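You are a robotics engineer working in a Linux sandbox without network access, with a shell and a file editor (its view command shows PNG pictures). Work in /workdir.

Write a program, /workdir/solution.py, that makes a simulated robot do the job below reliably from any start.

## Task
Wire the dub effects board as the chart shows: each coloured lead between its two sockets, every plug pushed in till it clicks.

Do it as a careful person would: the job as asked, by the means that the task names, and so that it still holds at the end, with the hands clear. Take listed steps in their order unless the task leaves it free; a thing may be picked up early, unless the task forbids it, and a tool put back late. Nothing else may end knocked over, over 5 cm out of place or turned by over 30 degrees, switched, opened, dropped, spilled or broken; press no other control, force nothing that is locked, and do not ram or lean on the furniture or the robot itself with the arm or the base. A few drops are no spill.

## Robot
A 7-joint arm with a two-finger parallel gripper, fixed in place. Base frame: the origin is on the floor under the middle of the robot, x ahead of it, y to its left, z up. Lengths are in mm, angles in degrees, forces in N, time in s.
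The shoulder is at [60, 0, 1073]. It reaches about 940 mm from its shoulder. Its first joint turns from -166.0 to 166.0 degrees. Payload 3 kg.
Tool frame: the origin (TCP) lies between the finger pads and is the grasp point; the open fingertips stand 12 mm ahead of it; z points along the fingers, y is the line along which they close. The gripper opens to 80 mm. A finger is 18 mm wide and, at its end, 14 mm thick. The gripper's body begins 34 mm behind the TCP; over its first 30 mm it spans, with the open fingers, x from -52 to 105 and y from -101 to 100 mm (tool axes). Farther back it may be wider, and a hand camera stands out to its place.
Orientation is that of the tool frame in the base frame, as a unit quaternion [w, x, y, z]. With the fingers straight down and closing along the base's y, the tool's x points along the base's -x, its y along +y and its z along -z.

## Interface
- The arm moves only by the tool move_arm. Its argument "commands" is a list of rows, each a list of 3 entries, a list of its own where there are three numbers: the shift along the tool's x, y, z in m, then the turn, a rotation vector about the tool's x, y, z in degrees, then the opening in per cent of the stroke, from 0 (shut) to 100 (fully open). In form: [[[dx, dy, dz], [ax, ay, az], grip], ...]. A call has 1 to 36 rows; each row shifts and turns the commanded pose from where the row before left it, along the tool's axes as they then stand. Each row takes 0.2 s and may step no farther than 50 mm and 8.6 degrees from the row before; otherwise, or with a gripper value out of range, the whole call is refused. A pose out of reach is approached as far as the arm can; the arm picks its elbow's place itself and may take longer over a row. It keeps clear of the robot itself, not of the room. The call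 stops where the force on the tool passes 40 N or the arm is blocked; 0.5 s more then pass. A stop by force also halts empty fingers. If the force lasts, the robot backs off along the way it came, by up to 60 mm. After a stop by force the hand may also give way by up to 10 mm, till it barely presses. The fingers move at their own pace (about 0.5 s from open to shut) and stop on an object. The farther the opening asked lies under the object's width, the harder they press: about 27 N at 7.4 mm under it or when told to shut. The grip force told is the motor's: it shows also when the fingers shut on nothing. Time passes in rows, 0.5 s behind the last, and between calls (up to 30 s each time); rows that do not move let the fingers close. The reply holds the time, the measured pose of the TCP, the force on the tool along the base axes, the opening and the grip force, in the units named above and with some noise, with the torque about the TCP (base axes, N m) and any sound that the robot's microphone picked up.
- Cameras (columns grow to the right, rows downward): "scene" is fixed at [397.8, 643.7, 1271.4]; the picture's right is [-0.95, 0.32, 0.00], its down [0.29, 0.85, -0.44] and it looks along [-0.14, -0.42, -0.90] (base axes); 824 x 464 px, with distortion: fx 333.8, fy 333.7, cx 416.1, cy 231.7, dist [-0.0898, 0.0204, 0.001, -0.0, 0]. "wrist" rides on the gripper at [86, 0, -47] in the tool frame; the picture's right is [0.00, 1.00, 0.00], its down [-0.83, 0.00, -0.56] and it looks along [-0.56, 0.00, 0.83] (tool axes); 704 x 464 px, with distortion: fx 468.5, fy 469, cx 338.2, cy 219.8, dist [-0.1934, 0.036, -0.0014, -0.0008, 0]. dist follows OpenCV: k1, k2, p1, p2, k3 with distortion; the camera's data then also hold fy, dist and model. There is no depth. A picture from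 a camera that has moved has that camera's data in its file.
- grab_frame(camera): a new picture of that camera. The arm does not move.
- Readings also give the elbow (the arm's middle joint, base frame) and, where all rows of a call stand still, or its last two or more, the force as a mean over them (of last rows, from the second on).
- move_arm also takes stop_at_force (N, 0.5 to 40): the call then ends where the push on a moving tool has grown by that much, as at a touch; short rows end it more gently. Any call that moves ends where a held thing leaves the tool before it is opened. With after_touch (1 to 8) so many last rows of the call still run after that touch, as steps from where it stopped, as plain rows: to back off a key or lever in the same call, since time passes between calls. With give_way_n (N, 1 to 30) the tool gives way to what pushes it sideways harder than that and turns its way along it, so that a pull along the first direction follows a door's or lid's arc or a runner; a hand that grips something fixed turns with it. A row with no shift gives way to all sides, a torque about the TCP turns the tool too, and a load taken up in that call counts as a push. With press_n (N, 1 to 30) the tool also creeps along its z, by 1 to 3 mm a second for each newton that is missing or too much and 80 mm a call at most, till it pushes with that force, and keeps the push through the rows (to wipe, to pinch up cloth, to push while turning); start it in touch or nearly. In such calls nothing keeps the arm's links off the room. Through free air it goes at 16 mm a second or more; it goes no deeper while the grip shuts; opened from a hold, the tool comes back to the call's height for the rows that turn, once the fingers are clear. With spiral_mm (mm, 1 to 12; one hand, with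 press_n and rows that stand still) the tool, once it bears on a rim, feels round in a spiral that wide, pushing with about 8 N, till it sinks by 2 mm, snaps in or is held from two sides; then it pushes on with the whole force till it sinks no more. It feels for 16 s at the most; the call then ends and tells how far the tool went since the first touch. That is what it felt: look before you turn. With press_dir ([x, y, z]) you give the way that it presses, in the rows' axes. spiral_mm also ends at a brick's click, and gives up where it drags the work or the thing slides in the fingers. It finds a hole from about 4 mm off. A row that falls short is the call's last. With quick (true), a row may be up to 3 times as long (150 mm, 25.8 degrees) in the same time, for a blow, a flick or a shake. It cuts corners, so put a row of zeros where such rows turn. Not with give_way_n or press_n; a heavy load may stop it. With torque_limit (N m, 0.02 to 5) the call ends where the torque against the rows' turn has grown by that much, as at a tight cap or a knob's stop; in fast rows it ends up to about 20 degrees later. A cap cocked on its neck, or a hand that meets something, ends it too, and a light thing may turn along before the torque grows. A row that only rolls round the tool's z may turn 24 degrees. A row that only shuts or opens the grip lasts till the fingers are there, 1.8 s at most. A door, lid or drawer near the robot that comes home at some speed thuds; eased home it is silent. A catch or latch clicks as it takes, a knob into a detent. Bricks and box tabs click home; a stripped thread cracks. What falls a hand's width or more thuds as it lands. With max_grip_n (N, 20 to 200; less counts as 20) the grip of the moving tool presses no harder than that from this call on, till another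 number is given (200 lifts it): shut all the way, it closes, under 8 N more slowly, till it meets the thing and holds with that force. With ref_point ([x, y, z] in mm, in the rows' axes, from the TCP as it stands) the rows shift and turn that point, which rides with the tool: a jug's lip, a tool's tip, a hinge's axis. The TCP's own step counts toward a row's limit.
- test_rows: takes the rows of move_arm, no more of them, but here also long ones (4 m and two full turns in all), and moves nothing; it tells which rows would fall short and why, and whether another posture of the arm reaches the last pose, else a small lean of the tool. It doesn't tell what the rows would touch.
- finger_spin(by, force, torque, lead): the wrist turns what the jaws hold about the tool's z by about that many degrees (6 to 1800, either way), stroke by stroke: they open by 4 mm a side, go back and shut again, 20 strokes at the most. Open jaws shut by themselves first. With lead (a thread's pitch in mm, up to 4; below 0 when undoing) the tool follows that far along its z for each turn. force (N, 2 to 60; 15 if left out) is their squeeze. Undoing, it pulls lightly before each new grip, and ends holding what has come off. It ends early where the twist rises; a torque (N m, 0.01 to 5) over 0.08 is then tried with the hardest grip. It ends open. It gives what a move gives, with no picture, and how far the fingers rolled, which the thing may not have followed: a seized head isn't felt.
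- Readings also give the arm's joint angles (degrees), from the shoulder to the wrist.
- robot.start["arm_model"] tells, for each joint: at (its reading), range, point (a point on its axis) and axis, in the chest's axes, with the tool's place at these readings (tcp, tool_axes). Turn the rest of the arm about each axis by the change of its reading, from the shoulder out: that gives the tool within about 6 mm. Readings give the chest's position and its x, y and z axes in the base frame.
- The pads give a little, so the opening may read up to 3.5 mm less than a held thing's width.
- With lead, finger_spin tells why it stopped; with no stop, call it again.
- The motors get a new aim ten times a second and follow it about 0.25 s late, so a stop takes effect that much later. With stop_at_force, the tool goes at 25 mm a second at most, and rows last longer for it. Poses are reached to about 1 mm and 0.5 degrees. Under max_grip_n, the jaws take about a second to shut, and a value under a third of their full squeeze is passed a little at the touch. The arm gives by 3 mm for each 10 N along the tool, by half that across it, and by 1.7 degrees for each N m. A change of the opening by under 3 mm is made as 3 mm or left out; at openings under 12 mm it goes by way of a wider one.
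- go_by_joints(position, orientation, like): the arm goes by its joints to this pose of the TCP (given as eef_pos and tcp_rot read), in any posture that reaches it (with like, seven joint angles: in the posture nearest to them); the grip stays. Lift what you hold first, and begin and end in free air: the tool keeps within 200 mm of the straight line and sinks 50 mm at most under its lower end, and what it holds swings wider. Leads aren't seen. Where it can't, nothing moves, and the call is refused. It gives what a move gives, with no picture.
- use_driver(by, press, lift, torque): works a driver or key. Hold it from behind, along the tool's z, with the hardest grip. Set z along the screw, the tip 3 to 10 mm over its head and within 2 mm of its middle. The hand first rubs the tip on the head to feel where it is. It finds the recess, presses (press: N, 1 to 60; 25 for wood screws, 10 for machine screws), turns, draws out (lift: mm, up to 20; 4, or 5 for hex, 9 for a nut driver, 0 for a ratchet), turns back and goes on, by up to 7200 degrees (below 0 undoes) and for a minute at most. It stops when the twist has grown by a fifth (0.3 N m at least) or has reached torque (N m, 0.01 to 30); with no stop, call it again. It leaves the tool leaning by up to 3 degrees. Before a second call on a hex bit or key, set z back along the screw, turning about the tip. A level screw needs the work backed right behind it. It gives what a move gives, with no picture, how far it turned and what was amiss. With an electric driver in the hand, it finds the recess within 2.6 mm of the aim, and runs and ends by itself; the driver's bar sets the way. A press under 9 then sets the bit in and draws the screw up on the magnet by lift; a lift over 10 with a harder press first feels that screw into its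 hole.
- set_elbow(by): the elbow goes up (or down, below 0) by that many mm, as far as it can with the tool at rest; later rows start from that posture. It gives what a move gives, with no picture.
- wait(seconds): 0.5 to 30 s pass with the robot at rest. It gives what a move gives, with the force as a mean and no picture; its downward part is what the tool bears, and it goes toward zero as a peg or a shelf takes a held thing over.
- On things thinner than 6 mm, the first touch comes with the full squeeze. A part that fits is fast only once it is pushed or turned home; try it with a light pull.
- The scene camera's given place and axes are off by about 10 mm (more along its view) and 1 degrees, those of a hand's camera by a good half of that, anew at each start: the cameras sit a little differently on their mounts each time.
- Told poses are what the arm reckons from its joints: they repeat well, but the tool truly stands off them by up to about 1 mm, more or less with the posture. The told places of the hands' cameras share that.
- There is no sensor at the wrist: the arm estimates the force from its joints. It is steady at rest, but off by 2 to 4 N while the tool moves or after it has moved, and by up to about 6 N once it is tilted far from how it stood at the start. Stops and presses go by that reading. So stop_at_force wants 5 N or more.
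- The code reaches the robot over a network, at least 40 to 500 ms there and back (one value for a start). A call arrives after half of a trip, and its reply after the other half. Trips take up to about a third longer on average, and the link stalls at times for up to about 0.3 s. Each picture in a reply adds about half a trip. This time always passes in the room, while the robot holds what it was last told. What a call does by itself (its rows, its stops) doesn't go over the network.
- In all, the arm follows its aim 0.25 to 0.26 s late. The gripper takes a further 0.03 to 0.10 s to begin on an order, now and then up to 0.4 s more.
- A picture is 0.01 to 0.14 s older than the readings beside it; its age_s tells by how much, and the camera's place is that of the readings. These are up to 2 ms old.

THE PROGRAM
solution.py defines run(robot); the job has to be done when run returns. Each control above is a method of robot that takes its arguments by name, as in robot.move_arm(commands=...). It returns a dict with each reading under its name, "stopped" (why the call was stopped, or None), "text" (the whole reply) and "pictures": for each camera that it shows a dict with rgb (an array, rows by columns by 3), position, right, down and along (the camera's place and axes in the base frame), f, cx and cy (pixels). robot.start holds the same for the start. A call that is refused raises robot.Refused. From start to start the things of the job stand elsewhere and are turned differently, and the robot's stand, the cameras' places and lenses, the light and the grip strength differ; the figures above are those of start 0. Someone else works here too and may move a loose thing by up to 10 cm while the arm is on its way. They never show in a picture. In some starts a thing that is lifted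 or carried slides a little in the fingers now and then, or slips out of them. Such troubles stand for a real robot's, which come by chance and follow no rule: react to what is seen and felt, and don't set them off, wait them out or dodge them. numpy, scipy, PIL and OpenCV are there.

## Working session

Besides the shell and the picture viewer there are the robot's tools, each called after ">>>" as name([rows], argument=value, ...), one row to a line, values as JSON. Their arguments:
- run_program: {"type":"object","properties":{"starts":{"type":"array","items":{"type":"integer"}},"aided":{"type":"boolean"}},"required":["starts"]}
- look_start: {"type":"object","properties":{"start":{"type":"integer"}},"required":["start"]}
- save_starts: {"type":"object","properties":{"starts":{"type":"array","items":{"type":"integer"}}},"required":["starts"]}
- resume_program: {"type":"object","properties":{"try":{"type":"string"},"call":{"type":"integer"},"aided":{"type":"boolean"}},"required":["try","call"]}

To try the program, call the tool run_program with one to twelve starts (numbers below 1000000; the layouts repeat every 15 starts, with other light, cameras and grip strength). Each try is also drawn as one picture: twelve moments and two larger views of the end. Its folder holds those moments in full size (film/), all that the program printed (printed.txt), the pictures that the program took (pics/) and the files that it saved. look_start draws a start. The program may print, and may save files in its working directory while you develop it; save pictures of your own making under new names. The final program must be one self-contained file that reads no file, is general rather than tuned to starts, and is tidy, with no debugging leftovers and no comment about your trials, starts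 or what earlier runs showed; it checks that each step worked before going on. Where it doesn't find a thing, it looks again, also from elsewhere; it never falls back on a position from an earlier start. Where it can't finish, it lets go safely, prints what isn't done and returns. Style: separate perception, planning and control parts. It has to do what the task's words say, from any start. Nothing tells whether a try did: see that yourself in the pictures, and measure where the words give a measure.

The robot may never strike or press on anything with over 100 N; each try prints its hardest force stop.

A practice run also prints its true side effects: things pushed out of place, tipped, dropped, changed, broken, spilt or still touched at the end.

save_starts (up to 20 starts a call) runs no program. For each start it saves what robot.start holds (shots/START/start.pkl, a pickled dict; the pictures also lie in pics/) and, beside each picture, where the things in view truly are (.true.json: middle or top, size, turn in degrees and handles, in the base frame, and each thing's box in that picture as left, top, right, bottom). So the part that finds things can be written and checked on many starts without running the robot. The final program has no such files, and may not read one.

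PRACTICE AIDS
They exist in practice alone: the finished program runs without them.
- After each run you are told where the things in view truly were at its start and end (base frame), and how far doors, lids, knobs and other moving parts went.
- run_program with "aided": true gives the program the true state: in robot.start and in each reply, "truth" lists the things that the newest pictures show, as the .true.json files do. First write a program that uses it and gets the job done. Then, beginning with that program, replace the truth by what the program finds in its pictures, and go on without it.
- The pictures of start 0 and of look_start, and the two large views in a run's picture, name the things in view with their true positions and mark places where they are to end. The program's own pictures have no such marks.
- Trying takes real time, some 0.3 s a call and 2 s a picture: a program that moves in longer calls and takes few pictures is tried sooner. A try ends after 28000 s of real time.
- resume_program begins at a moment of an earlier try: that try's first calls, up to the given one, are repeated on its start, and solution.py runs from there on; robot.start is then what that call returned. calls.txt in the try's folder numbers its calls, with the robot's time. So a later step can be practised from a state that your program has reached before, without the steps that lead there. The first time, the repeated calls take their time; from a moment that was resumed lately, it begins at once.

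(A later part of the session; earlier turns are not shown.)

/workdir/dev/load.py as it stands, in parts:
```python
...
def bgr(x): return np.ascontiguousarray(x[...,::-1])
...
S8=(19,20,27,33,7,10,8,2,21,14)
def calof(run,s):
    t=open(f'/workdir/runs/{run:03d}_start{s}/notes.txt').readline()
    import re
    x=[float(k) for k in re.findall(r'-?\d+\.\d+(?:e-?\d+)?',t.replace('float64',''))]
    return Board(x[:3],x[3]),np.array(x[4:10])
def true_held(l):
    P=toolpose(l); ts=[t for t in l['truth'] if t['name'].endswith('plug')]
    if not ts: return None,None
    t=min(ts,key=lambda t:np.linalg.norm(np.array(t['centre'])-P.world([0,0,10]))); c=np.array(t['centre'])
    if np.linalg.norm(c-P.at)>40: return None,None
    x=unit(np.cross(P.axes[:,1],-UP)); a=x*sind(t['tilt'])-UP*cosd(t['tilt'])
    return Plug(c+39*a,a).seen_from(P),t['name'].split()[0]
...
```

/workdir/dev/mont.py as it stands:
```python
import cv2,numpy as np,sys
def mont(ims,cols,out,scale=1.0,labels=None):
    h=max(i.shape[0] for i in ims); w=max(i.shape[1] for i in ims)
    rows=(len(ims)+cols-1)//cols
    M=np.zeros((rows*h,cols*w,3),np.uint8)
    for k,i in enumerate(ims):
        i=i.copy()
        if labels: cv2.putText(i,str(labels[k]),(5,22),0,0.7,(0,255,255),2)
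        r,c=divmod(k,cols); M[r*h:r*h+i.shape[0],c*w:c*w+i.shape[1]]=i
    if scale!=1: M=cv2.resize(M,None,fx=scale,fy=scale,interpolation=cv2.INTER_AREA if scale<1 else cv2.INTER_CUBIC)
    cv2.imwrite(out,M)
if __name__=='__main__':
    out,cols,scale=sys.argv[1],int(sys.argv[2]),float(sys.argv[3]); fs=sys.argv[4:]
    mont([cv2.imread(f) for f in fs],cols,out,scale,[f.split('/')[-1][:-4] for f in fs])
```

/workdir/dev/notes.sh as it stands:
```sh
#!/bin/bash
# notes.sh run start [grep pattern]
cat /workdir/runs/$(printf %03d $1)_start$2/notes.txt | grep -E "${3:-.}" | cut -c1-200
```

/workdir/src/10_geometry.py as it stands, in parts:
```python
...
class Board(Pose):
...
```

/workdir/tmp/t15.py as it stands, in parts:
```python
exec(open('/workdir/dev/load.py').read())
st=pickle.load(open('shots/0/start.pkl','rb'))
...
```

>>> run_program(starts=[0,19], aided=true)

```text
start 0: the program ran to its end; ended at 3690 s after 1754 calls; force stops 4, the hardest at 46 N; side effects: none; picture: runs/011_start0/film.png
truly, at the start (base frame, mm): green patch lead middle [153.0, 749.0, 733.0]; green plug middle [38.0, 724.0, 737.0], turned -68.0 degrees; green plug middle [53.0, 687.0, 737.0], turned -68.0 degrees; white patch lead middle [246.0, 746.0, 733.0]; white plug middle [143.0, 688.0, 737.0], turned -51.0 degrees; white plug middle [168.0, 657.0, 737.0], turned -51.0 degrees; red patch lead middle [309.0, 645.0, 733.0]; red plug middle [207.0, 616.0, 737.0], turned -80.0 degrees; red plug middle [213.0, 577.0, 737.0], turned -80.0 degrees; blue patch lead middle [596.0, 309.0, 733.0]; blue plug middle [508.0, 231.0, 737.0], turned -37.0 degrees; blue plug middle [539.0, 206.0, 737.0], turned -38.0 degrees; yellow patch lead middle [659.0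, 202.0, 733.0]; yellow plug middle [558.0, 143.0, 737.0], turned -50.0 degrees; yellow plug middle [583.0, 112.0, 737.0], turned -50.0 degrees
truly, at the end (base frame, mm): green patch lead middle [335.0, 591.0, 784.0]; green plug middle [421.0, 529.0, 779.0], turned 59.0 degrees; green plug middle [295.0, 617.0, 739.0], turned 158.0 degrees; white patch lead middle [603.0, 333.0, 793.0]; white plug middle [583.0, 319.0, 737.0], turned 121.0 degrees; white plug middle [571.0, 258.0, 738.0], turned 168.0 degrees; red patch lead middle [292.0, 476.0, 813.0]; red plug middle [321.0, 516.0, 780.0], turned 36.0 degrees; red plug middle [358.0, 479.0, 779.0], turned 86.0 degrees; blue patch lead middle [475.0, 430.0, 808.0]; blue plug middle [501.0, 450.0, 780.0], turned 152.0 degrees; blue plug middle [488.0, 350.0, 779.0], turned -148.0 degrees; yellow patch lead middle [358.0, 498.0, 833.0]; yellow plug middle [382.0, 569.0, 779.0], turned 115.0 degrees; yellow plug middle [386.0, 451.0, 779.0], turned 25.0 degrees
re
yellow lead: the plug didn't click; going on from there
yellow lead: the plug's way was blocked; going on from there
yellow lead: the plug sits badly in the fingers; going on from there
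white lead: the plug isn't where it was seen; going on from there
white lead: the plug isn't where it was seen; going on from there
white lead: the plug isn't where it was seen; going on from there
white lead: the plug isn't where it was seen; going on from there
white lead: the plug sits badly in the fingers; going on from there
white lead: the plug isn't where it was seen; going on from there
white lead: the plug isn't where it was seen; going on from there
white lead: the plug sits badly in the fingers; going on from there
white lead: the plug sits badly in the fingers; going on from there
white lead: the plug sits badly in the fingers; going on from there
green lead: the plug didn't click; going on from there
green lead: something is in the fingers' way; going on from there
green lead: something is in the fingers' way; going on from there
green lead: something is in the fingers' way; going on from there
green lead: the plug sits badly in the fingers; going on from there
yellow lead: the plug didn't click; going on from there
yellow lead: the plug sits badly in the fingers; going on from there
yellow lead: the plug sits badly in the fingers; going on from there
white lead: the plug isn't where it was seen; going on from there
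white lead: the plug isn't where it was seen; going on from there
white lead: the plug sits badly in the fingers; going on from there
white lead: the plug isn't where it was seen; going on from there
white lead: the plug sits badly in the fingers; going on from there
white lead: the plug isn't where it was seen; going on from there
white lead: the plug isn't where it was seen; going on from there
white lead: the plug isn't where it was seen; going on from there
white lead: the plug sits badly in the fingers; going on from there
white lead: the plug sits badly in the fingers; going on from there
green lead: the fingers don't hold just a plug's barrel; going on from there
green lead: the fingers don't hold just a plug's barrel; going on from there
green lead: the plug sits badly in the fingers; going on from there
green lead: the held plug isn't seen clearly; going on from there
green lead: something is in the fingers' way; going on from there
green lead: something is in the fingers' way; going on from there
Not done: the yellow, green, white lead

start 19: the program ran to its end; ended at 4518 s after 2182 calls; force stops 8, the hardest at 44 N; side effects: none; picture: runs/011_start19/film.png
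truly, at the start (base frame, mm): green patch lead middle [231.0, 803.0, 733.0]; green plug middle [116.0, 781.0, 737.0], turned -69.0 degrees; green plug middle [130.0, 744.0, 737.0], turned -69.0 degrees; white patch lead middle [202.0, 690.0, 733.0]; white plug middle [94.0, 646.0, 737.0], turned -58.0 degrees; white plug middle [115.0, 612.0, 737.0], turned -58.0 degrees; red patch lead middle [310.0, 653.0, 733.0]; red plug middle [208.0, 595.0, 737.0], turned -51.0 degrees; red plug middle [233.0, 564.0, 737.0], turned -52.0 degrees; blue patch lead middle [656.0, 334.0, 733.0]; blue plug middle [566.0, 258.0, 737.0], turned -40.0 degrees; blue plug middle [596.0, 232.0, 737.0], turned -40.0 degrees; yellow patch lead middle [733.0, 254.0, 733.0]; yellow plug middle [642.0, 180.0, 737.0], turned -41.0 degrees; yellow plug middle [672.0, 154.0, 737.0], turned -41.0 degrees
truly, at the end (base frame, mm): green patch lead middle [385.0, 481.0, 826.0]; green plug middle [451.0, 386.0, 779.0], turned -8.0 degrees; green plug middle [421.0, 529.0, 780.0], turned 55.0 degrees; white patch lead middle [636.0, 311.0, 746.0]; white plug middle [636.0, 337.0, 746.0], turned -165.0 degrees; white plug middle [596.0, 260.0, 738.0], turned 82.0 degrees; red patch lead middle [313.0, 618.0, 761.0]; red plug middle [304.0, 653.0, 738.0], turned -12.0 degrees; red plug middle [338.0, 680.0, 739.0], turned 58.0 degrees; blue patch lead middle [525.0, 387.0, 808.0]; blue plug middle [501.0, 450.0, 779.0], turned -180.0 degrees; blue plug middle [488.0, 350.0, 779.0], turned 92.0 degrees; yellow patch lead middle [279.0, 566.0, 785.0]; yellow plug middle [381.0, 569.0, 779.0], turned 174.0 degrees; yellow plug middle [245.0, 572.0, 742.0], turned 77.0 degrees
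 there
white lead: the held plug isn't seen clearly; going on from there
white lead: the plug sits badly in the fingers; going on from there
yellow lead: the plug sits badly in the fingers; going on from there
yellow lead: the plug's way was blocked; going on from there
yellow lead: the plug's way was blocked; going on from there
yellow lead: the plug isn't where it was seen; going on from there
yellow lead: the plug isn't where it was seen; going on from there
yellow lead: the plug didn't click; going on from there
red lead: the plug didn't click; going on from there
red lead: the plug sits badly in the fingers; going on from there
red lead: the plug sits badly in the fingers; going on from there
red lead: the plug's way was blocked; going on from there
red lead: the lead lies on the board; going on from there
red lead: the plug's way was blocked; going on from there
red lead: the fingers don't hold just a plug's barrel; going on from there
red lead: the held plug isn't seen clearly; going on from there
red lead: the plug sits badly in the fingers; going on from there
red lead: the plug sits badly in the fingers; going on from there
white lead: the plug isn't where it was seen; going on from there
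white lead: the plug isn't where it was seen; going on from there
white lead: the plug isn't where it was seen; going on from there
white lead: the held plug isn't seen clearly; going on from there
white lead: the plug isn't where it was seen; going on from there
white lead: the plug isn't where it was seen; going on from there
white lead: the plug isn't where it was seen; going on from there
white lead: the plug sits badly in the fingers; going on from there
white lead: the plug isn't where it was seen; going on from there
yellow lead: the plug sits badly in the fingers; going on from there
yellow lead: the fingers don't hold just a plug's barrel; going on from there
yellow lead: the plug isn't where it was seen; going on from there
yellow lead: the plug sits badly in the fingers; going on from there
yellow lead: the arm didn't get there; going on from there
yellow lead: the fingers don't hold just a plug's barrel; going on from there
yellow lead: the fingers don't hold just a plug's barrel; going on from there
yellow lead: the plug sits badly in the fingers; going on from there
yellow lead: the plug sits badly in the fingers; going on from there
yellow lead: the fingers don't hold just a plug's barrel; going on from there
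Not done: the red, yellow, white lead
```

```bash
cd /workdir; dev/notes.sh 11 0 | grep -v "plug_again" | head -120 | cut -c1-185
```

```text
[11] find_board [404.3575030389802, 432.29762539659674, 769.7283962963667] -44.868182172003294 [-9.926377732587504, 0.7417852762926304, 4.978652487577512, -0.012644295680216208, 0.00666
[19] find_leads red(-232,-27,-32) blue(254,-58,-32) yellow(314,-91,-32) white(-326,3,-32) green(-462,-45,-32)
[23] look_round red (-232,-27,-32) ['(-236,-33,-31)h-123d-4s0.99', '(-269,-10,-31)h-123d-4s0.99'] T:(-269,-9,-33)t90 (-238,-32,-33)t90
[32] pick open29 cost0.4 yaw-125 t52 at(-262,0,12) F(1,0,0) gap13.6 q(76,40,-1,106,1,34,64)
[35] held_plug sw88 reach50.7 grip(0.0,4.2) tip[50.7 -0.6  5.6] sc1.14 n2 T:sw90 reach51.1 grip(0.0,4.4) tip[51.1  0.2  4.7]
[39] swing_upright t70 at(-204,-36,58) F(1,0,-2) gap14.1 q(58,33,20,111,-35,55,-34)
[42] held_plug sw4 reach52.0 grip(-7.2,6.2) tip[-3.4  0.7 58.1] sc1.15 n2 T:sw4 reach50.7 grip(-5.7,6.1) tip[-2.4 -0.2 56.7]
[45] lay_out t84 at(-118,-1,135) F(-1,2,0) gap14.1 q(41,19,23,121,-11,42,-64)
[49] held_plug sw5 reach51.1 grip(-6.4,6.2) tip[-2.1  0.4 57.2] sc1.36 n2 T:sw4 reach50.6 grip(-5.5,6.1) tip[-1.8  0.2 56.6]
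[55]    ! move_arm  snap t99 at(-112,1,27) F(-2,4,12) gap14.1 q(41,33,20,122,-13,27,-66)
[56] plug_in SAMPLER OUT yaw0 t100 at(-112,1,27) F(-2,4,7) gap14.1 q(41,33,20,121,-13,27,-66)
[60] height_in_socket SAMPLER OUT 1.5
[64] look_round red (-308,0,0) ['(-310,-12,-25)h134d-12s1.00'] T:(-119,1,10)t1 (-311,-11,-27)t102
[73] pick open29 cost0.4 yaw134 t136 at(-300,-22,14) F(1,1,-1) gap13.6 q(43,48,36,108,-48,31,-160)
[76] held_plug sw93 reach52.4 grip(-0.0,4.8) tip[52.3  0.1  2.3] sc0.93 n2 T:sw94 reach54.4 grip(-0.1,4.3) tip[54.2 -0.2  0.6]
[78] held_plug sw99 reach52.7 grip(0.2,6.7) tip[52.2 -0.8 -1.9] sc0.95 n3 T:sw94 reach54.3 grip(-0.1,4.3) tip[54.1  0.8  0.6]
[78] SETBACK stand_upright the plug sits badly in the fingers t141 at(-300,-22,64) F(1,1,0) gap13.6 q(39,42,42,111,-44,35,-162)
[84] put_down t160 at(-234,10,38) F(0,1,0) gap44.7 q(77,36,-4,108,4,36,70)
[85] recover t167 at(-235,9,210) F(1,0,0) gap44.7 q(77,20,-4,106,2,55,72)
[89] look_round red (-235,10,-40) ['(-230,23,-33)h30d1s1.00'] T:(-118,1,10)t0 (-230,23,-33)t90
[98] pick open29 cost0.6 yaw29 t187 at(-242,15,14) F(0,1,-1) gap13.6 q(64,41,9,105,-11,35,-84)
[101] held_plug sw90 reach54.1 grip(0.0,4.7) tip[54.1 -0.9  5. ] sc1.14 n2 T:sw90 reach54.6 grip(0.0,5.3) tip[54.6 -0.8  5.3]
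[105] swing_upright t203 at(-204,-36,62) F(0,0,-1) gap14.1 q(85,31,-9,112,-17,49,-46)
[108] held_plug sw5 reach56.2 grip(-9.6,6.5) tip[-4.6  0.8 62.6] sc1.02 n2 T:sw3 reach53.1 grip(-4.6,5.9) tip[-2.  -0.1 58.9]
[108] SETBACK stand_upright the plug sits badly in the fingers t204 at(-204,-36,87) F(1,0,-1) gap14.1 q(85,28,-9,112,-17,52,-47)
[111]    ! move_arm stopped in row 5: the force on the tool changed by as much as was aske  t214 at(-234,90,19) F(0,1,1) gap14.1 q(88,52,-22,87,24,46,57)
[113] put_down t217 at(-234,90,79) F(1,0,-2) gap45.1 q(89,46,-24,88,21,50,58)
[114] recover t223 at(-234,91,210) F(2,0,0) gap45.1 q(91,36,-27,85,17,63,60)
[118] look_round red (-235,90,-40) ['(-206,14,-29)h20d-4s1.00'] T:(-118,1,10)t0 (-206,14,-29)t94
[127] pick open29 cost0.0 yaw20 t242 at(-220,10,14) F(1,1,-1) gap13.4 q(77,39,-5,108,1,33,-83)
[130] held_plug sw90 reach52.8 grip(-0.0,2.6) tip[52.7 -0.3  2.5] sc1.22 n2 T:sw91 reach53.8 grip(-0.1,3.0) tip[53.8 -0.7  1.8]
[134] swing_upright t258 at(-204,-35,58) F(2,0,-2) gap14.1 q(98,33,-22,112,-6,47,-53)
[137] held_plug sw5 reach51.5 grip(-5.1,6.2) tip[-0.5  0.  57.5] sc1.21 n2 T:sw4 reach51.2 grip(-4.1,6.0) tip[-0.3 -0.6 57.1]
[141] held_plug sw5 reach52.3 grip(-5.2,6.2) tip[-0.2  0.  58.2] sc1.21 n2 T:sw5 reach51.2 grip(-4.0,6.1) tip[ 0.7 -0.4 57.1]
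[147]    ! move_arm  snap t277 at(-61,1,27) F(-3,1,10) gap14.1 q(73,30,-14,123,27,29,-99)
[148] plug_in FILTER IN yaw0 t278 at(-61,1,27) F(-3,2,6) gap14.1 q(73,30,-14,123,27,29,-99)
[152] height_in_socket FILTER IN 1.0
[152] wire red ======== t289 at(-60,1,210) F(1,0,-1) gap24.2 q(75,9,-19,122,11,49,-87)
[156] look_round blue (254,-58,-32) ['(256,-65,-31)h-81d-5s1.00', '(216,-71,-31)h-81d-3s1.00'] T:(215,-70,-33)t90 (255,-65,-33)t90
[165] pick open22 cost1.7 yaw-82 t311 at(252,-52,12) F(0,0,1) gap13.6 q(54,32,-27,127,29,29,-48)
[168] held_plug sw92 reach51.1 grip(0.0,7.2) tip[51.1 -0.5  5.6] sc1.15 n2 T:sw88 reach51.6 grip(-0.0,5.9) tip[51.5 -0.3  8. ]
[172] swing_upright t328 at(205,-35,60) F(-1,0,-1) gap14.1 q(66,32,-42,122,52,54,33)
[175] held_plug sw6 reach51.0 grip(-5.1,6.2) tip[ 0.3 -0.7 57. ] sc1.19 n2 T:sw6 reach51.7 grip(-5.2,6.2) tip[-0.2 -0.3 57.7]
[178] lay_out t343 at(119,1,135) F(1,0,1) gap14.1 q(88,23,-50,125,26,43,66)
[182] held_plug sw6 reach51.9 grip(-5.9,6.4) tip[-0.2 -0.5 57.9] sc1.27 n2 T:sw6 reach51.4 grip(-4.5,6.1) tip[ 0.5 -0.2 57.3]
[188]    ! move_arm  snap t357 at(112,1,27) F(-4,-3,12) gap14.1 q(82,37,-39,124,32,31,66)
[189] plug_in ECHO IN yaw-180 t358 at(112,1,27) F(-3,-2,8) gap14.1 q(82,37,-39,124,32,31,66)
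[194] height_in_socket ECHO IN 0.5
[198] look_round blue (308,0,0) ['(276,27,-25)h-22d-1s0.96'] T:(277,30,-31)t81 (118,0,9)t1
[207] pick open29 cost0.0 yaw-15 t390 at(265,34,17) F(0,1,-2) gap13.9 q(44,39,-18,110,21,34,-109)
[210] held_plug sw81 reach51.0 grip(-0.1,6.4) tip[50.2 -0.3 14.8] sc1.01 n2 T:sw82 reach51.6 grip(-0.2,7.0) tip[50.9 -0.2 13.7]
[214] swing_upright t408 at(203,-35,60) F(1,1,0) gap13.9 q(72,36,-49,121,58,58,30)
[217] held_plug sw3 reach56.6 grip(-8.8,6.1) tip[-6.2 -0.4 62.6] sc1.41 n2 T:sw2 reach56.0 grip(-6.8,5.9) tip[-4.9 -0.3 61.9]
[221] held_plug sw-4 reach56.1 grip(-5.2,5.4) tip[-9.  -0.2 61.3] sc1.16 n2 T:sw2 reach56.0 grip(-7.0,6.0) tip[-5.  -0.  61.9]
[225]    ! move_arm stopped in row 5: the force on the tool changed by as much as was aske  t424 at(51,80,62) F(1,0,1) gap13.9 q(88,46,-47,106,49,50,60)
[226] SETBACK insert/plug_in the pin didn't find the socket t441 at(45,79,56) F(1,-4,6) gap13.9 q(87,45,-44,106,48,49,61)
[231] held_plug sw9 reach52.3 grip(-2.4,6.1) tip[ 5.6 -0.4 57.7] sc1.21 n2 T:sw20 reach52.5 grip(-6.0,7.9) tip[11.9 -0.4 57.2]
[235]    ! move_arm stopped in row 4: the force on the tool changed by as much as was aske  t456 at(52,80,59) F(1,1,1) gap13.9 q(93,49,-49,107,38,45,71)
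[236] SETBACK insert/plug_in the pin didn't find the socket t473 at(51,85,55) F(-2,-2,7) gap13.9 q(91,49,-47,105,36,45,70)
[241] held_plug sw20 reach50.8 grip(-2.8,6.7) tip[14.2 -0.8 54.5] sc1.23 n2 T:sw31 reach50.0 grip(-4.4,8.3) tip[21.2 -0.5 51.3]
[245] swing_upright t490 at(203,-33,58) F(1,0,-2) gap14.1 q(65,32,-40,121,52,54,33)
[248] held_plug sw5 reach53.6 grip(-9.3,6.4) tip[-5.1 -0.7 59.9] sc1.39 n2 T:sw4 reach52.7 grip(-7.5,6.2) tip[-3.9 -0.5 58.8]
[253]    ! move_arm  snap t504 at(49,77,29) F(1,-3,12) gap14.1 q(81,44,-35,110,34,35,41)
[254] plug_in SEND yaw-150 t504 at(49,77,29) F(4,-2,6) gap14.1 q(82,43,-35,110,34,35,41)
[259] height_in_socket SEND 1.5
[259] wire blue ======== t516 at(48,76,207) F(1,0,0) gap24.0 q(85,22,-41,110,14,51,53)
[263] look_round yellow (314,-91,-32) ['(352,-100,-34)h-96d6s1.00', '(313,-98,-31)h-94d-4s1.00'] T:(313,-97,-33)t90 (353,-101,-33)t90
[272] pick open29 cost0.0 yaw-95 t536 at(313,-84,13) F(0,-1,1) gap13.6 q(51,33,-30,128,36,28,-48)
[275] held_plug sw89 reach51.3 grip(0.0,4.8) tip[51.3 -0.5  5.2] sc1.21 n2 T:sw90 reach51.2 grip(0.0,4.8) tip[51.2 -0.8  5.1]
[279] swing_upright t552 at(203,-34,59) F(0,0,-1) gap14.1 q(68,34,-44,121,54,56,32)
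[282] held_plug sw6 reach52.6 grip(-8.6,6.6) tip[-3.  -0.4 58.9] sc1.39 n2 T:sw5 reach51.9 grip(-6.8,6.3) tip[-2.6  0.4 57.9]
[286] lay_out t574 at(-112,80,136) F(0,1,2) gap14.1 q(102,40,-48,101,36,55,-96)
[290] held_plug sw5 reach52.1 grip(-6.4,6.3) tip[-1.6  0.3 58.2] sc1.28 n2 T:sw7 reach51.3 grip(-6.3,6.5) tip[-0.1 -0.4 57.4]
[296]    ! move_arm  snap t590 at(-108,76,28) F(1,0,12) gap14.1 q(101,51,-44,104,56,44,-64)
[297] plug_in CH 1 yaw-45 t591 at(-108,76,28) F(1,2,6) gap14.1 q(101,51,-44,104,56,44,-64)
[302] height_in_socket CH 1 1.0
[306] look_round yellow (-302,80,0) ['(-219,122,-26)h-161d16s0.93'] T:(-112,81,9)t1 (-219,122,-26)t73
[315] pick open38 cost7.5 yaw-137 t625 at(-210,125,23) F(1,0,-1) gap13.6 q(95,61,-38,78,42,55,49)
[318] held_plug sw73 reach49.1 grip(-0.3,6.8) tip[46.6 -1.  21.1] sc1.08 n2 T:sw74 reach49.2 grip(-0.3,6.8) tip[47.  -0.2 20.4]
[322] swing_upright t642 at(-205,-36,58) F(1,1,-1) gap13.9 q(108,36,-33,113,3,47,-59)
[325] held_plug sw7 reach53.4 grip(-8.8,6.8) tip[-2.3  0.2 59.8] sc1.38 n2 T:sw6 reach53.9 grip(-7.2,6.5) tip[-1.4  0.  60. ]
[329] held_plug sw7 reach53.1 grip(-8.7,6.7) tip[-2.4  0.1 59.5] sc1.39 n2 T:sw8 reach52.4 grip(-7.7,6.8) tip[-0.3  0.5 58.7]
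[335]    ! move_arm  snap t661 at(-18,0,29) F(-1,0,15) gap14.1 q(78,31,-24,124,39,31,-112)
[336] plug_in FILTER OUT yaw0 t662 at(-18,0,29) F(1,2,6) gap14.1 q(78,31,-24,124,39,31,-112)
[340] height_in_socket FILTER OUT 1.5
[340] wire yellow ======== t672 at(-16,-1,209) F(1,1,-1) gap24.0 q(85,9,-34,124,16,49,-94)
[344] look_round white (-326,3,-32) ['(-366,-1,-34)h-99d4s0.84', '(-328,-4,-33)h-98d-2s0.81', '(-165,-26,74)h28d43s0.59'] T:(-366,-3,-33)t90 (-328,-7,-33)t90
[348] SETBACK pick_up the plug isn't where it was seen t689 at(-326,11,8) F(0,0,0) gap22.0 q(101,50,-24,93,28,43,26)
[349] recover t698 at(-325,10,210) F(0,1,-1) gap22.0 q(107,32,-33,93,19,61,32)
[353] look_round white (-327,3,-33) ['(-365,0,-32)h-97d-12s0.87', '(-328,-6,-26)h-96d-7s0.80', '(-195,-39,97)h-165d-79s0.51'] T:(-366,-3,-33)t90 (-328,-7,-33)t90
[357] SETBACK pick_up the plug isn't where it was seen t712 at(-325,7,11) F(2,1,1) gap22.2 q(102,50,-26,92,31,47,25)
[358] recover t721 at(-325,6,210) F(0,0,-2) gap22.2 q(107,33,-34,92,22,64,31)
[362] look_round white (-328,1,-26) ['(-364,-2,-28)h-92d-14s0.87', '(-328,-6,-29)h-99d-11s0.81', '(-151,44,15)h69d64s0.59'] T:(-366,-3,-33)t90 (-328,-7,-33)t90
[371] pick open22 cost1.0 yaw-95 t741 at(-364,13,15) F(0,2,-1) gap13.6 q(99,57,-25,78,32,60,24)
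[373]    ! move_arm stopped in row 2: the held thing left the tool; the commanded pose is   t743 at(-364,13,40) F(0,0,-1) gap0.0 q(101,54,-27,79,33,62,24)
[373] SETBACK pick_up/measure_grip the fingers don't hold just a plug's barrel t743 at(-364,13,40) F(0,0,-1) gap0.0 q(101,54,-27,79,33,62,24)
[375] recover t752 at(-364,13,210) F(1,2,-1) gap24.0 q(102,41,-31,76,26,77,28)
[379] look_round white (-364,13,40) ['(-362,-6,-29)h-93d-10s0.86', '(-327,-5,-27)h-99d-13s0.83'] T:(-361,-7,-32)t90 (-327,-7,-33)t90
[388] pick open22 cost3.9 yaw-91 t771 at(-361,4,14) F(1,0,-1) gap13.6 q(102,54,-26,83,32,54,21)
[391] held_plug sw82 reach50.0 grip(0.0,5.5) tip[49.6 -0.2 12.7] sc1.06 n2 T:sw83 reach49.9 grip(-0.1,6.2) tip[49.4  0.1 12.3]
[395] swing_upright t789 at(-204,-36,59) F(1,0,-1) gap13.9 q(104,35,-29,113,0,47,-57)
[398] held_plug sw5 reach53.2 grip(-7.4,6.3) tip[-2.8  0.1 59.4] sc0.97 n2 T:sw4 reach53.7 grip(-7.2,6.2) tip[-3.2 -0.3 59.7]
[400] held_plug sw5 reach54.1 grip(-8.9,6.5) tip[-3.9  0.1 60.4] sc1.15 n3 T:sw4 reach53.7 grip(-7.3,6.2) tip[-3.3 -0.3 59.8]
[404] lay_out t814 at(158,0,134) F(1,-1,1) gap13.9 q(78,21,-44,125,22,41,65)
[408] held_plug sw9 reach54.4 grip(-9.9,7.3) tip[-1.5 -1.1 61. ] sc0.91 n2 T:sw7 reach53.7 grip(-7.5,6.6) tip[-0.8 -0.4 59.9]
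[410] held_plug sw9 reach54.2 grip(-9.5,7.1) tip[-1.3 -0.6 60.7] sc0.92 n3 T:sw7 reach53.7 grip(-6.9,6.6) tip[-0.2 -0.3 59.8]
[422] SETBACK insert/plug_in/push_home the plug didn't click t844 at(158,13,26) F(2,4,10) gap13.2 q(45,33,-9,115,7,41,-194)
[427] held_plug sw9 reach53.2 grip(-12.1,7.6) tip[-4.  -1.2 60.1] sc0.95 n2 T:sw9 reach51.8 grip(-10.2,7.4) tip[-1.7 -0.6 58.5]
[429] held_plug sw9 reach53.3 grip(-12.4,7.6) tip[-4.4 -1.2 60.3] sc0.94 n3 T:sw10 reach52.4 grip(-10.6,7.5) tip[-2.  -0.3 59.1]
[429] SETBACK insert/stand_upright the plug sits badly in the fingers t859 at(149,-6,183) F(1,1,-3) gap13.6 q(100,16,-63,130,12,38,44)
[432]    ! move_arm stopped in row 5: the force on the tool changed by as much as was aske  t877 at(235,-10,18) F(-1,-1,1) gap13.6 q(152,-52,-125,118,-62,47,20)
[434] put_down t880 at(234,-12,79) F(1,0,-2) gap44.7 q(146,-47,-117,120,-56,51,18)
[442] height_in_socket FILTER OUT 4.0
[442] height_in_socket SIREN OUT None
[442] height_in_socket CH 2 None
[442] height_in_socket ECHO OUT None
[442] height_in_socket RETURN None
[442] height_in_socket SEND 1.5
[442] inspect 5 {'FILTER OUT': 4.0}
[442] recover t896 at(-56,-57,220) F(2,0,-1) gap79.6 q(94,-3,-34,136,-16,44,77)
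```

```bash
cd /workdir && dev/notes.sh 11 0 "END"; dev/notes.sh 11 19 "END"; dev/notes.sh 11 0 | grep -v -E "plug_again|None$|recover|swing_upr|lay_out|put_down" | awk -F'[][]' '$2>442 && $2<960' | sed -e 's/ q(.*//' -e 's/tip\[[^]]*\]//g' -e 's/stopped in row [0-9]*: the force on the tool changed by as much as was aske/FSTOP/' | cut -c1-150
```

```text
[254] plug_in SEND yaw-150 t504 at(49,77,29) F(4,-2,6) gap14.1 q(82,43,-35,110,34,35,41)
[259] height_in_socket SEND 1.5
[442] height_in_socket SEND 1.5
[1000] height_in_socket SEND 1.5
[1753] height_in_socket SEND 1.5
[1754] END t3690 at(-56,-57,261) F(1,0,-2) gap80.1 q(-78,8,140,133,-19,51,78) cpu225
[256] plug_in SEND yaw-180 t472 at(51,80,25) F(-1,-1,2) gap14.1 q(89,50,-44,106,41,42,69)
[261] height_in_socket SEND 0.5
[2182] END t4518 at(-58,-60,258) F(-1,-1,0) gap79.9 q(20,-9,41,134,-5,48,69) cpu324
[446] look_round white (235,-10,-40) ['(215,-40,-27)h-56d-5s0.92', '(245,-90,-28)h-103d-14s0.76'] T:(216,-41,-31)t83 (244,-89,-32)t90
[453]    ! move_arm FSTOP  t916 at(247,-78,-18) F(1,1,3) gap31.7
[453] SETBACK pick_up/pick something is in the fingers' way t916 at(247,-78,-18) F(1,1,3) gap31.7
[459] look_round white (246,-83,-30) ['(216,-40,-32)h-56d5s0.92', '(243,-87,-27)h-108d0s0.79', '(60,51,2)h81d57s0.58'] T:(216,-40,-32)t83 (244,-89,-32
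[468] pick open29 cost2.4 yaw-92 t946 at(244,-82,21) F(0,1,-2) gap12.8
[471] held_plug sw89 reach47.5 grip(-0.2,14.0)  sc1.08 n2 T:sw89 reach47.4 grip(-0.1,14.2) 
[471] SETBACK stand_upright the plug sits badly in the fingers t947 at(244,-82,47) F(1,0,-1) gap12.8
[474]    ! move_arm FSTOP  t957 at(319,-9,-18) F(0,0,1) gap12.5
[482] look_round white (320,-10,-40) ['(263,17,-28)h-52d-8s0.92', '(318,-22,-24)h-91d-10s0.81', '(142,47,8)h94d54s0.55'] T:(264,17,-33)t90 (320,-24,-3
[486] SETBACK pick_up the plug isn't where it was seen t982 at(255,29,9) F(1,0,0) gap29.3
[492] look_round white (259,23,-29) ['(264,18,-33)h-48d-2s0.89', '(320,-21,-33)h-90d-2s0.84', '(143,48,8)h93d55s0.62'] T:(264,17,-33)t90 (320,-24,-32)
[496] SETBACK pick_up the plug isn't where it was seen t1006 at(254,31,8) F(0,1,0) gap35.2
[502] look_round white (259,24,-33) ['(263,19,-30)h-51d-6s0.86', '(320,-21,-29)h-91d-13s0.79'] T:(264,17,-33)t90 (320,-24,-32)t90
[506] SETBACK pick_up the plug isn't where it was seen t1032 at(321,-12,10) F(1,0,1) gap28.8
[512] look_round white (320,-14,-31) ['(263,17,-28)h-52d-11s0.91', '(320,-21,-33)h-90d-3s0.79', '(143,46,9)h94d50s0.55'] T:(264,17,-33)t90 (320,-24,-3
[516] SETBACK pick_up the plug isn't where it was seen t1056 at(255,30,10) F(0,0,0) gap35.2
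[518] wire white ======== t1067 at(255,29,211) F(0,0,0) gap35.2
[519] SETBACK look_round the arm didn't get there t1070 at(-58,-27,210) F(1,0,0) gap80.1
[527] height_in_socket FILTER OUT 13.5
[527] height_in_socket CH 1 1.5
[527] inspect 5 {'FILTER OUT': 13.5}
[531] look_round green (-462,-45,-32) ['(-428,-67,-32)h-113d-0s1.00', '(-465,-52,-32)h-113d-0s1.00'] T:(-465,-52,-33)t90 (-428,-67,-32)t90
[540] pick open29 cost0.3 yaw-113 t1103 at(-460,-40,11) F(1,1,-1) gap13.6
[543] held_plug sw89 reach51.5 grip(0.0,4.2)  sc1.22 n2 T:sw90 reach50.9 grip(-0.0,4.7) 
[550] held_plug sw7 reach51.4 grip(-6.6,6.5)  sc1.06 n2 T:sw5 reach50.5 grip(-4.8,6.1) 
[557] held_plug sw1 reach51.2 grip(-4.7,5.7)  sc0.98 n2 T:sw8 reach50.8 grip(-5.9,6.6) 
[559] held_plug sw4 reach49.4 grip(-3.8,6.0)  sc1.02 n3 T:sw8 reach50.4 grip(-5.9,6.6) 
[563]    ! move_arm FSTOP  t1152 at(-52,82,56) F(0,0,2) gap14.1
[564]    ! move_arm stopped in row 5: it sank and bears again, or is held from two sides;   t1156 at(-53,84,35) F(2,3,-2) gap14.1
[566]    ! move_arm  snap t1159 at(-53,85,27) F(-2,-4,14) gap14.1
[567] plug_in CH 2 yaw45 t1160 at(-53,85,27) F(-1,-2,8) gap14.1
[571] height_in_socket CH 2 -0.5
[575] look_round green (-246,130,0) ['(-190,116,-21)h108d16s0.89'] T:(-56,80,9)t1 (-189,116,-21)t74
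[584] pick open29 cost0.0 yaw108 t1196 at(-186,103,27) F(1,2,-1) gap13.9
[587] held_plug sw72 reach51.6 grip(0.4,4.6)  sc1.23 n2 T:sw75 reach53.1 grip(0.0,5.6) 
[594] held_plug sw4 reach52.8 grip(-5.6,6.1)  sc1.28 n2 T:sw4 reach53.1 grip(-4.4,6.0) 
[598] held_plug sw5 reach54.0 grip(-6.5,6.3)  sc1.24 n2 T:sw5 reach52.7 grip(-5.2,6.1) 
[608] SETBACK insert/plug_in/push_home the plug didn't click t1238 at(72,-1,21) F(-3,-2,14) gap14.1
[613] held_plug sw9 reach44.8 grip(-13.1,7.9)  sc1.12 n2 T:sw6 reach42.7 grip(-6.7,6.4) 
[613] SETBACK insert/stand_upright the plug sits badly in the fingers t1244 at(73,2,148) F(2,1,1) gap14.1
[616]    ! move_arm FSTOP  t1255 at(-223,-3,23) F(10,-2,2) gap13.9
[626] height_in_socket FILTER OUT 3.0
[626] height_in_socket CH 1 1.5
[626] inspect 6 {'FILTER OUT': 3.0}
[630] look_round green (-235,-10,-40) ['(-188,87,-24)h16d-1s0.99'] T:(-56,80,10)t1 (-188,88,-23)t89
[639] pick open29 cost5.8 yaw17 t1297 at(-205,81,23) F(1,0,-1) gap13.6
[642] held_plug sw86 reach56.1 grip(0.0,5.4)  sc1.32 n2 T:sw88 reach56.9 grip(0.0,5.5) 
[649] held_plug sw-0 reach60.8 grip(-7.4,5.7)  sc1.23 n2 T:sw-1 reach58.9 grip(-4.3,5.6) 
[653] held_plug sw-1 reach59.0 grip(-5.1,5.6)  sc1.27 n2 T:sw1 reach58.3 grip(-5.2,5.8) 
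[660]    ! move_arm  snap t1333 at(71,2,35) F(0,1,17) gap13.9
[661] plug_in SIREN OUT yaw15 t1334 at(71,2,35) F(2,3,10) gap13.9
[665] height_in_socket SIREN OUT 2.5
[665] wire green ======== t1345 at(71,0,209) F(0,0,-1) gap24.0
[671] height_in_socket FILTER OUT 4.0
[671] height_in_socket SIREN OUT 3.0
[671] inspect 7 {'FILTER OUT': 4.0}
[671] wire red ======== t1354 at(-56,-58,219) F(1,-1,1) gap80.1
[671] wire blue ======== t1354 at(-56,-58,219) F(1,-1,1) gap80.1
[674] grip_in t1366 at(-26,-1,32) F(3,0,0) gap14.1
[680] SETBACK push_home the plug didn't click t1372 at(-26,1,30) F(2,-1,12) gap14.1
[681]    ! move_arm  pop t1375 at(-26,-1,84) F(0,1,-1) gap14.1
[681] pull_out t1375 at(-26,-1,84) F(0,1,-1) gap14.1
[684]    ! move_arm FSTOP  t1385 at(-235,-30,20) F(2,-1,3) gap14.1
[693] height_in_socket SAMPLER OUT 2.5
[693] height_in_socket SIREN OUT 4.0
[693] inspect 6 {'SIREN OUT': 4.0}
[697] look_round yellow (-235,-30,-40) ['(-187,19,-20)h-111d19s0.82'] T:(-112,81,9)t0 (-187,18,-20)t73
[700] grip_in t1419 at(-112,80,32) F(2,2,10) gap13.9
[701]    ! move_arm  pop t1422 at(-111,78,88) F(-1,0,-1) gap13.9
[701] pull_out t1422 at(-111,78,88) F(-1,0,-1) gap13.9
[705]    ! move_arm FSTOP  t1435 at(-235,-11,23) F(0,0,1) gap13.9
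[714] height_in_socket SAMPLER OUT 1.5
[714] height_in_socket SIREN OUT 3.0
[714] inspect 5 {'SIREN OUT': 3.0}
[718] look_round yellow (-235,-10,-40) ['(-228,-3,-33)h-36d-5s0.95', '(-295,10,-33)h-3d-4s0.88'] T:(-228,-3,-33)t90 (-296,11,-33)t90
[727] pick open29 cost0.7 yaw-34 t1473 at(-239,3,13) F(0,1,-2) gap13.9
[730] held_plug sw86 reach50.5 grip(0.0,5.5)  sc1.16 n2 T:sw88 reach51.0 grip(0.0,5.0) 
[737] held_plug sw6 reach50.7 grip(-5.9,6.3)  sc1.37 n2 T:sw5 reach50.7 grip(-4.6,6.1) 
[744] held_plug sw6 reach50.2 grip(-5.8,6.3)  sc1.43 n2 T:sw6 reach50.9 grip(-5.2,6.2) 
[750]    ! move_arm  snap t1520 at(-115,86,26) F(-3,-2,12) gap14.1
[751] plug_in CH 1 yaw120 t1521 at(-115,86,26) F(-3,0,6) gap14.1
[756] height_in_socket CH 1 0.0
[761] look_round yellow (-302,40,0) [] T:(-112,80,9)t1 (-112,60,9)t81
[765] look_round yellow (-200,80,0) ['(-112,60,9)h126d10s0.79'] T:(-112,80,9)t1 (-112,60,9)t81
[774] pick open35 cost12.7 yaw110 t1573 at(-107,45,53) F(-6,5,-3) gap14.1
[777] held_plug sw71 reach52.1 grip(-1.3,9.6)  sc0.90 n2 T:sw72 reach52.5 grip(-1.3,9.7) 
[779] held_plug sw70 reach51.9 grip(-1.5,9.7)  sc0.93 n3 T:sw72 reach52.4 grip(-1.2,9.4) 
[779] SETBACK stand_upright the plug sits badly in the fingers t1577 at(-102,47,105) F(1,1,-2) gap13.6
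[782]    ! move_arm FSTOP  t1594 at(-233,-8,-14) F(0,1,0) gap13.6
[791] height_in_socket SIREN OUT 3.0
[791] inspect 6 {'SIREN OUT': 3.0}
[795] look_round yellow (-235,-10,-40) ['(-233,-39,-28)h-20d11s0.85'] T:(-113,80,9)t1 (-231,-37,-31)t81
[804] pick open29 cost0.8 yaw-22 t1633 at(-243,-33,17) F(2,1,0) gap13.9
[807] held_plug sw80 reach51.0 grip(-0.1,6.3)  sc1.38 n2 T:sw81 reach51.1 grip(-0.1,6.6) 
[814] held_plug sw1 reach55.8 grip(-8.7,5.8)  sc1.44 n2 T:sw0 reach55.7 grip(-7.8,5.7) 
[818] held_plug sw1 reach55.8 grip(-8.7,5.9)  sc1.31 n2 T:sw1 reach55.1 grip(-8.0,5.8) 
[825]    ! move_arm stopped in row 3: the force on the tool passed its limit at 40 N (the   t1668 at(-18,3,35) F(1,-3,-1) gap14.1
[826]    ! move_arm  snap t1669 at(-18,4,31) F(-4,-7,17) gap14.1
[827] plug_in FILTER OUT yaw15 t1670 at(-19,4,30) F(-3,-6,10) gap14.1
[831] height_in_socket FILTER OUT 1.0
[831] wire yellow ======== t1681 at(-18,4,212) F(0,2,-2) gap24.0
[835] look_round white (258,22,-30) ['(264,18,-33)h-48d-2s0.88', '(320,-22,-34)h-91d5s0.83'] T:(264,17,-33)t90 (320,-24,-32)t90
[839] SETBACK pick_up the plug isn't where it was seen t1696 at(253,32,10) F(1,0,1) gap29.3
[844] look_round white (259,24,-33) ['(264,18,-33)h-48d-3s0.87', '(320,-22,-33)h-91d5s0.83', '(148,43,16)h103d59s0.64'] T:(264,17,-33)t90 (320,-24,-32
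[848] SETBACK pick_up the plug isn't where it was seen t1720 at(253,32,10) F(0,0,1) gap35.0
[853] look_round white (260,23,-33) ['(262,19,-29)h-50d-11s0.86', '(320,-23,-31)h-89d-6s0.75', '(51,-37,-10)h174d40s0.74'] T:(264,17,-33)t90 (320,-24,
[857] SETBACK pick_up the plug isn't where it was seen t1742 at(254,30,11) F(2,0,-1) gap34.5
[862] look_round white (258,24,-31) ['(320,-22,-33)h-90d-2s0.94', '(262,17,-27)h-45d9s0.91', '(146,-42,6)h142d68s0.72'] T:(264,17,-33)t90 (320,-24,-32
[866] SETBACK pick_up the plug isn't where it was seen t1766 at(256,29,16) F(0,0,-2) gap28.6
[871] look_round white (257,22,-26) ['(264,18,-32)h-48d-4s0.87', '(317,-23,-27)h-91d6s0.85'] T:(264,17,-33)t90 (320,-24,-32)t90
[880] pick open29 cost0.5 yaw-48 t1796 at(249,35,15) F(1,0,0) gap13.9
[883] held_plug sw93 reach61.6 grip(0.2,9.8)  sc1.03 n2 T:sw90 reach62.6 grip(-0.0,8.3) 
[883] SETBACK stand_upright the plug sits badly in the fingers t1798 at(250,35,41) F(2,0,-2) gap13.9
[893] look_round white (235,-30,-40) ['(346,-112,-33)h-88d4s0.97', '(245,-45,-34)h-74d5s0.90', '(143,44,11)h60d43s0.62'] T:(246,-48,-32)t90 (346,-113,
[897] SETBACK pick_up the plug isn't where it was seen t1832 at(346,-95,9) F(0,0,0) gap28.8
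[902] look_round white (346,-105,-33) ['(346,-107,-33)h-86d-4s0.73', '(242,-40,-35)h-75d-14s0.67'] T:(246,-48,-32)t90 (346,-113,-32)t90
[906] SETBACK pick_up the plug isn't where it was seen t1856 at(346,-96,10) F(1,1,1) gap35.2
[911] look_round white (346,-100,-33) ['(244,-43,-32)h-77d-8s0.82', '(346,-110,-34)h-88d6s0.76'] T:(246,-48,-32)t90 (346,-113,-32)t90
[920] pick open29 cost0.5 yaw-87 t1886 at(345,-89,15) F(1,1,-2) gap13.6
[923] held_plug sw89 reach62.6 grip(-0.0,6.6)  sc0.95 n2 T:sw90 reach62.6 grip(0.0,7.7) 
[925] held_plug sw90 reach63.1 grip(0.0,6.6)  sc0.78 n3 T:sw90 reach63.7 grip(0.0,7.5) 
[925] SETBACK stand_upright the plug sits badly in the fingers t1890 at(345,-89,65) F(0,1,-1) gap13.6
[935] look_round white (235,90,-40) ['(258,3,-31)h-8d-2s1.00', '(299,9,-31)h-42d7s1.00', '(141,48,11)h-116d-60s0.54'] T:(259,3,-33)t90 (298,9,-31)t81
[944] pick open29 cost0.1 yaw-8 t1934 at(237,7,16) F(-1,0,-1) gap13.6
[947] held_plug sw90 reach61.1 grip(0.0,8.1)  sc1.11 n2 T:sw91 reach61.4 grip(0.0,8.5) 
[947] SETBACK stand_upright the plug sits badly in the fingers t1936 at(237,7,42) F(0,0,-1) gap13.6
[957] look_round white (235,-50,-40) ['(318,-32,-29)h-43d9s0.99', '(257,-50,-28)h-23d0s0.99', '(137,25,38)h-58d-55s0.51'] T:(259,-48,-33)t90 (319,-31,
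```

```bash
cd /workdir && python3 - <<'EOF'
p='dev/load.py'; t=open(p).read()
a=t.index('def calof'); b=t.index('def true_held')
t=t[:a]+'''def calof(run,s):
    import re
    t=[l for l in open(f'/workdir/runs/{run:03d}_start{s}/notes.txt') if 'board' in l][0]
    x=[float(k) for k in re.findall(r'-?\\d+\\.\\d+(?:e-?\\d+)?',t.replace('float64',''))]
    return Board(x[:3],x[3]),np.array(x[4:10])
class Lazy(dict):
    def __getitem__(s,k):
        v=dict.__getitem__(s,k)
        return dict(v,rgb=cv2.imdecode(v['rgb'],1)) if k=='pic' else v
def logof(run,s): return [Lazy(l) for l in pickle.load(open(f'/workdir/runs/{run:03d}_start{s}/log.pkl','rb'))]
'''+t[b:]
open(p,'w').write(t)
EOF
cat > dev/show.py <<'EOF'
exec(open('/workdir/dev/load.py').read())
# show.py run start cols scale call call ...   (nearest picture at or after the call)
run,s,cols,scale=int(sys.argv[1]),int(sys.argv[2]),int(sys.argv[3]),float(sys.argv[4]); L=logof(run,s); ims=[];lab=[]
for c in sys.argv[5:]:
    l=min(L,key=lambda l:abs(l['call']-int(c)-0.1)); im=bgr(l['pic']['rgb']); ims.append(np.uint8(255*(im/255)**0.8)); lab.append(f"{l['call']} {l['tag'].split('/')[-1]}")
mont(ims,cols,'/workdir/tmp/a.png',scale,lab)
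EOF
python3 dev/show.py 11 0 3 0.8 410 425 440 598 611 624; dev/notes.sh 11 0 SETBACK | grep -v -E "isn't where|sits badly" | cut -c1-170 | head -30
```

```text
[226] SETBACK insert/plug_in the pin didn't find the socket t441 at(45,79,56) F(1,-4,6) gap13.9 q(87,45,-44,106,48,49,61)
[236] SETBACK insert/plug_in the pin didn't find the socket t473 at(51,85,55) F(-2,-2,7) gap13.9 q(91,49,-47,105,36,45,70)
[373] SETBACK pick_up/measure_grip the fingers don't hold just a plug's barrel t743 at(-364,13,40) F(0,0,-1) gap0.0 q(101,54,-27,79,33,62,24)
[422] SETBACK insert/plug_in/push_home the plug didn't click t844 at(158,13,26) F(2,4,10) gap13.2 q(45,33,-9,115,7,41,-194)
[453] SETBACK pick_up/pick something is in the fingers' way t916 at(247,-78,-18) F(1,1,3) gap31.7 q(64,42,-39,123,46,43,-15)
[519] SETBACK look_round the arm didn't get there t1070 at(-58,-27,210) F(1,0,0) gap80.1 q(164,-54,-91,117,-53,81,30)
[608] SETBACK insert/plug_in/push_home the plug didn't click t1238 at(72,-1,21) F(-3,-2,14) gap14.1 q(70,32,-25,125,39,29,-106)
[680] SETBACK push_home the plug didn't click t1372 at(-26,1,30) F(2,-1,12) gap14.1 q(43,29,10,125,-10,27,-59)
[702] SETBACK lay_out the plug's way was blocked t1426 at(-290,126,351) F(0,0,0) gap13.9 q(64,57,32,27,-27,100,-55)
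[987] SETBACK push_home the plug didn't click t2020 at(66,2,30) F(-3,-2,3) gap14.1 q(59,28,-13,126,14,27,34)
[1035] SETBACK grip_in something is in the fingers' way t2135 at(-57,81,56) F(-1,-2,5) gap24.6 q(45,36,11,106,-11,39,-58)
[1074] SETBACK grip_in something is in the fingers' way t2233 at(-55,81,48) F(4,-3,-1) gap25.1 q(29,41,29,105,-29,41,-152)
[1088] SETBACK grip_in something is in the fingers' way t2267 at(-56,81,61) F(1,0,6) gap24.4 q(19,44,40,104,-39,46,34)
[1223] SETBACK push_home the plug didn't click t2559 at(-26,1,30) F(-2,0,13) gap14.1 q(38,29,14,125,-15,27,-100)
[1519] SETBACK pick_up/pick the fingers don't hold just a plug's barrel t3156 at(-205,67,22) F(2,0,-1) gap16.3 q(52,46,18,96,-20,42,-29)
[1591] SETBACK pick_up/pick the fingers don't hold just a plug's barrel t3328 at(-156,61,15) F(1,2,2) gap16.5 q(65,41,0,104,1,35,60)
[1646] SETBACK insert/plug_in/push_home the plug didn't click t3449 at(60,6,25) F(0,-1,12) gap14.1 q(39,29,6,125,-7,26,-39)
[1707] SETBACK pick_up/measure_grip the held plug isn't seen clearly t3577 at(-100,124,102) F(1,2,-1) gap13.9 q(44,43,18,86,-12,58,18)
[1725] SETBACK grip_in something is in the fingers' way t3624 at(-57,79,57) F(1,-1,0) gap24.0 q(24,42,35,105,-33,43,31)
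[1739] SETBACK grip_in something is in the fingers' way t3658 at(-57,81,62) F(1,0,5) gap23.5 q(-108,-36,163,106,16,40,-210)
```

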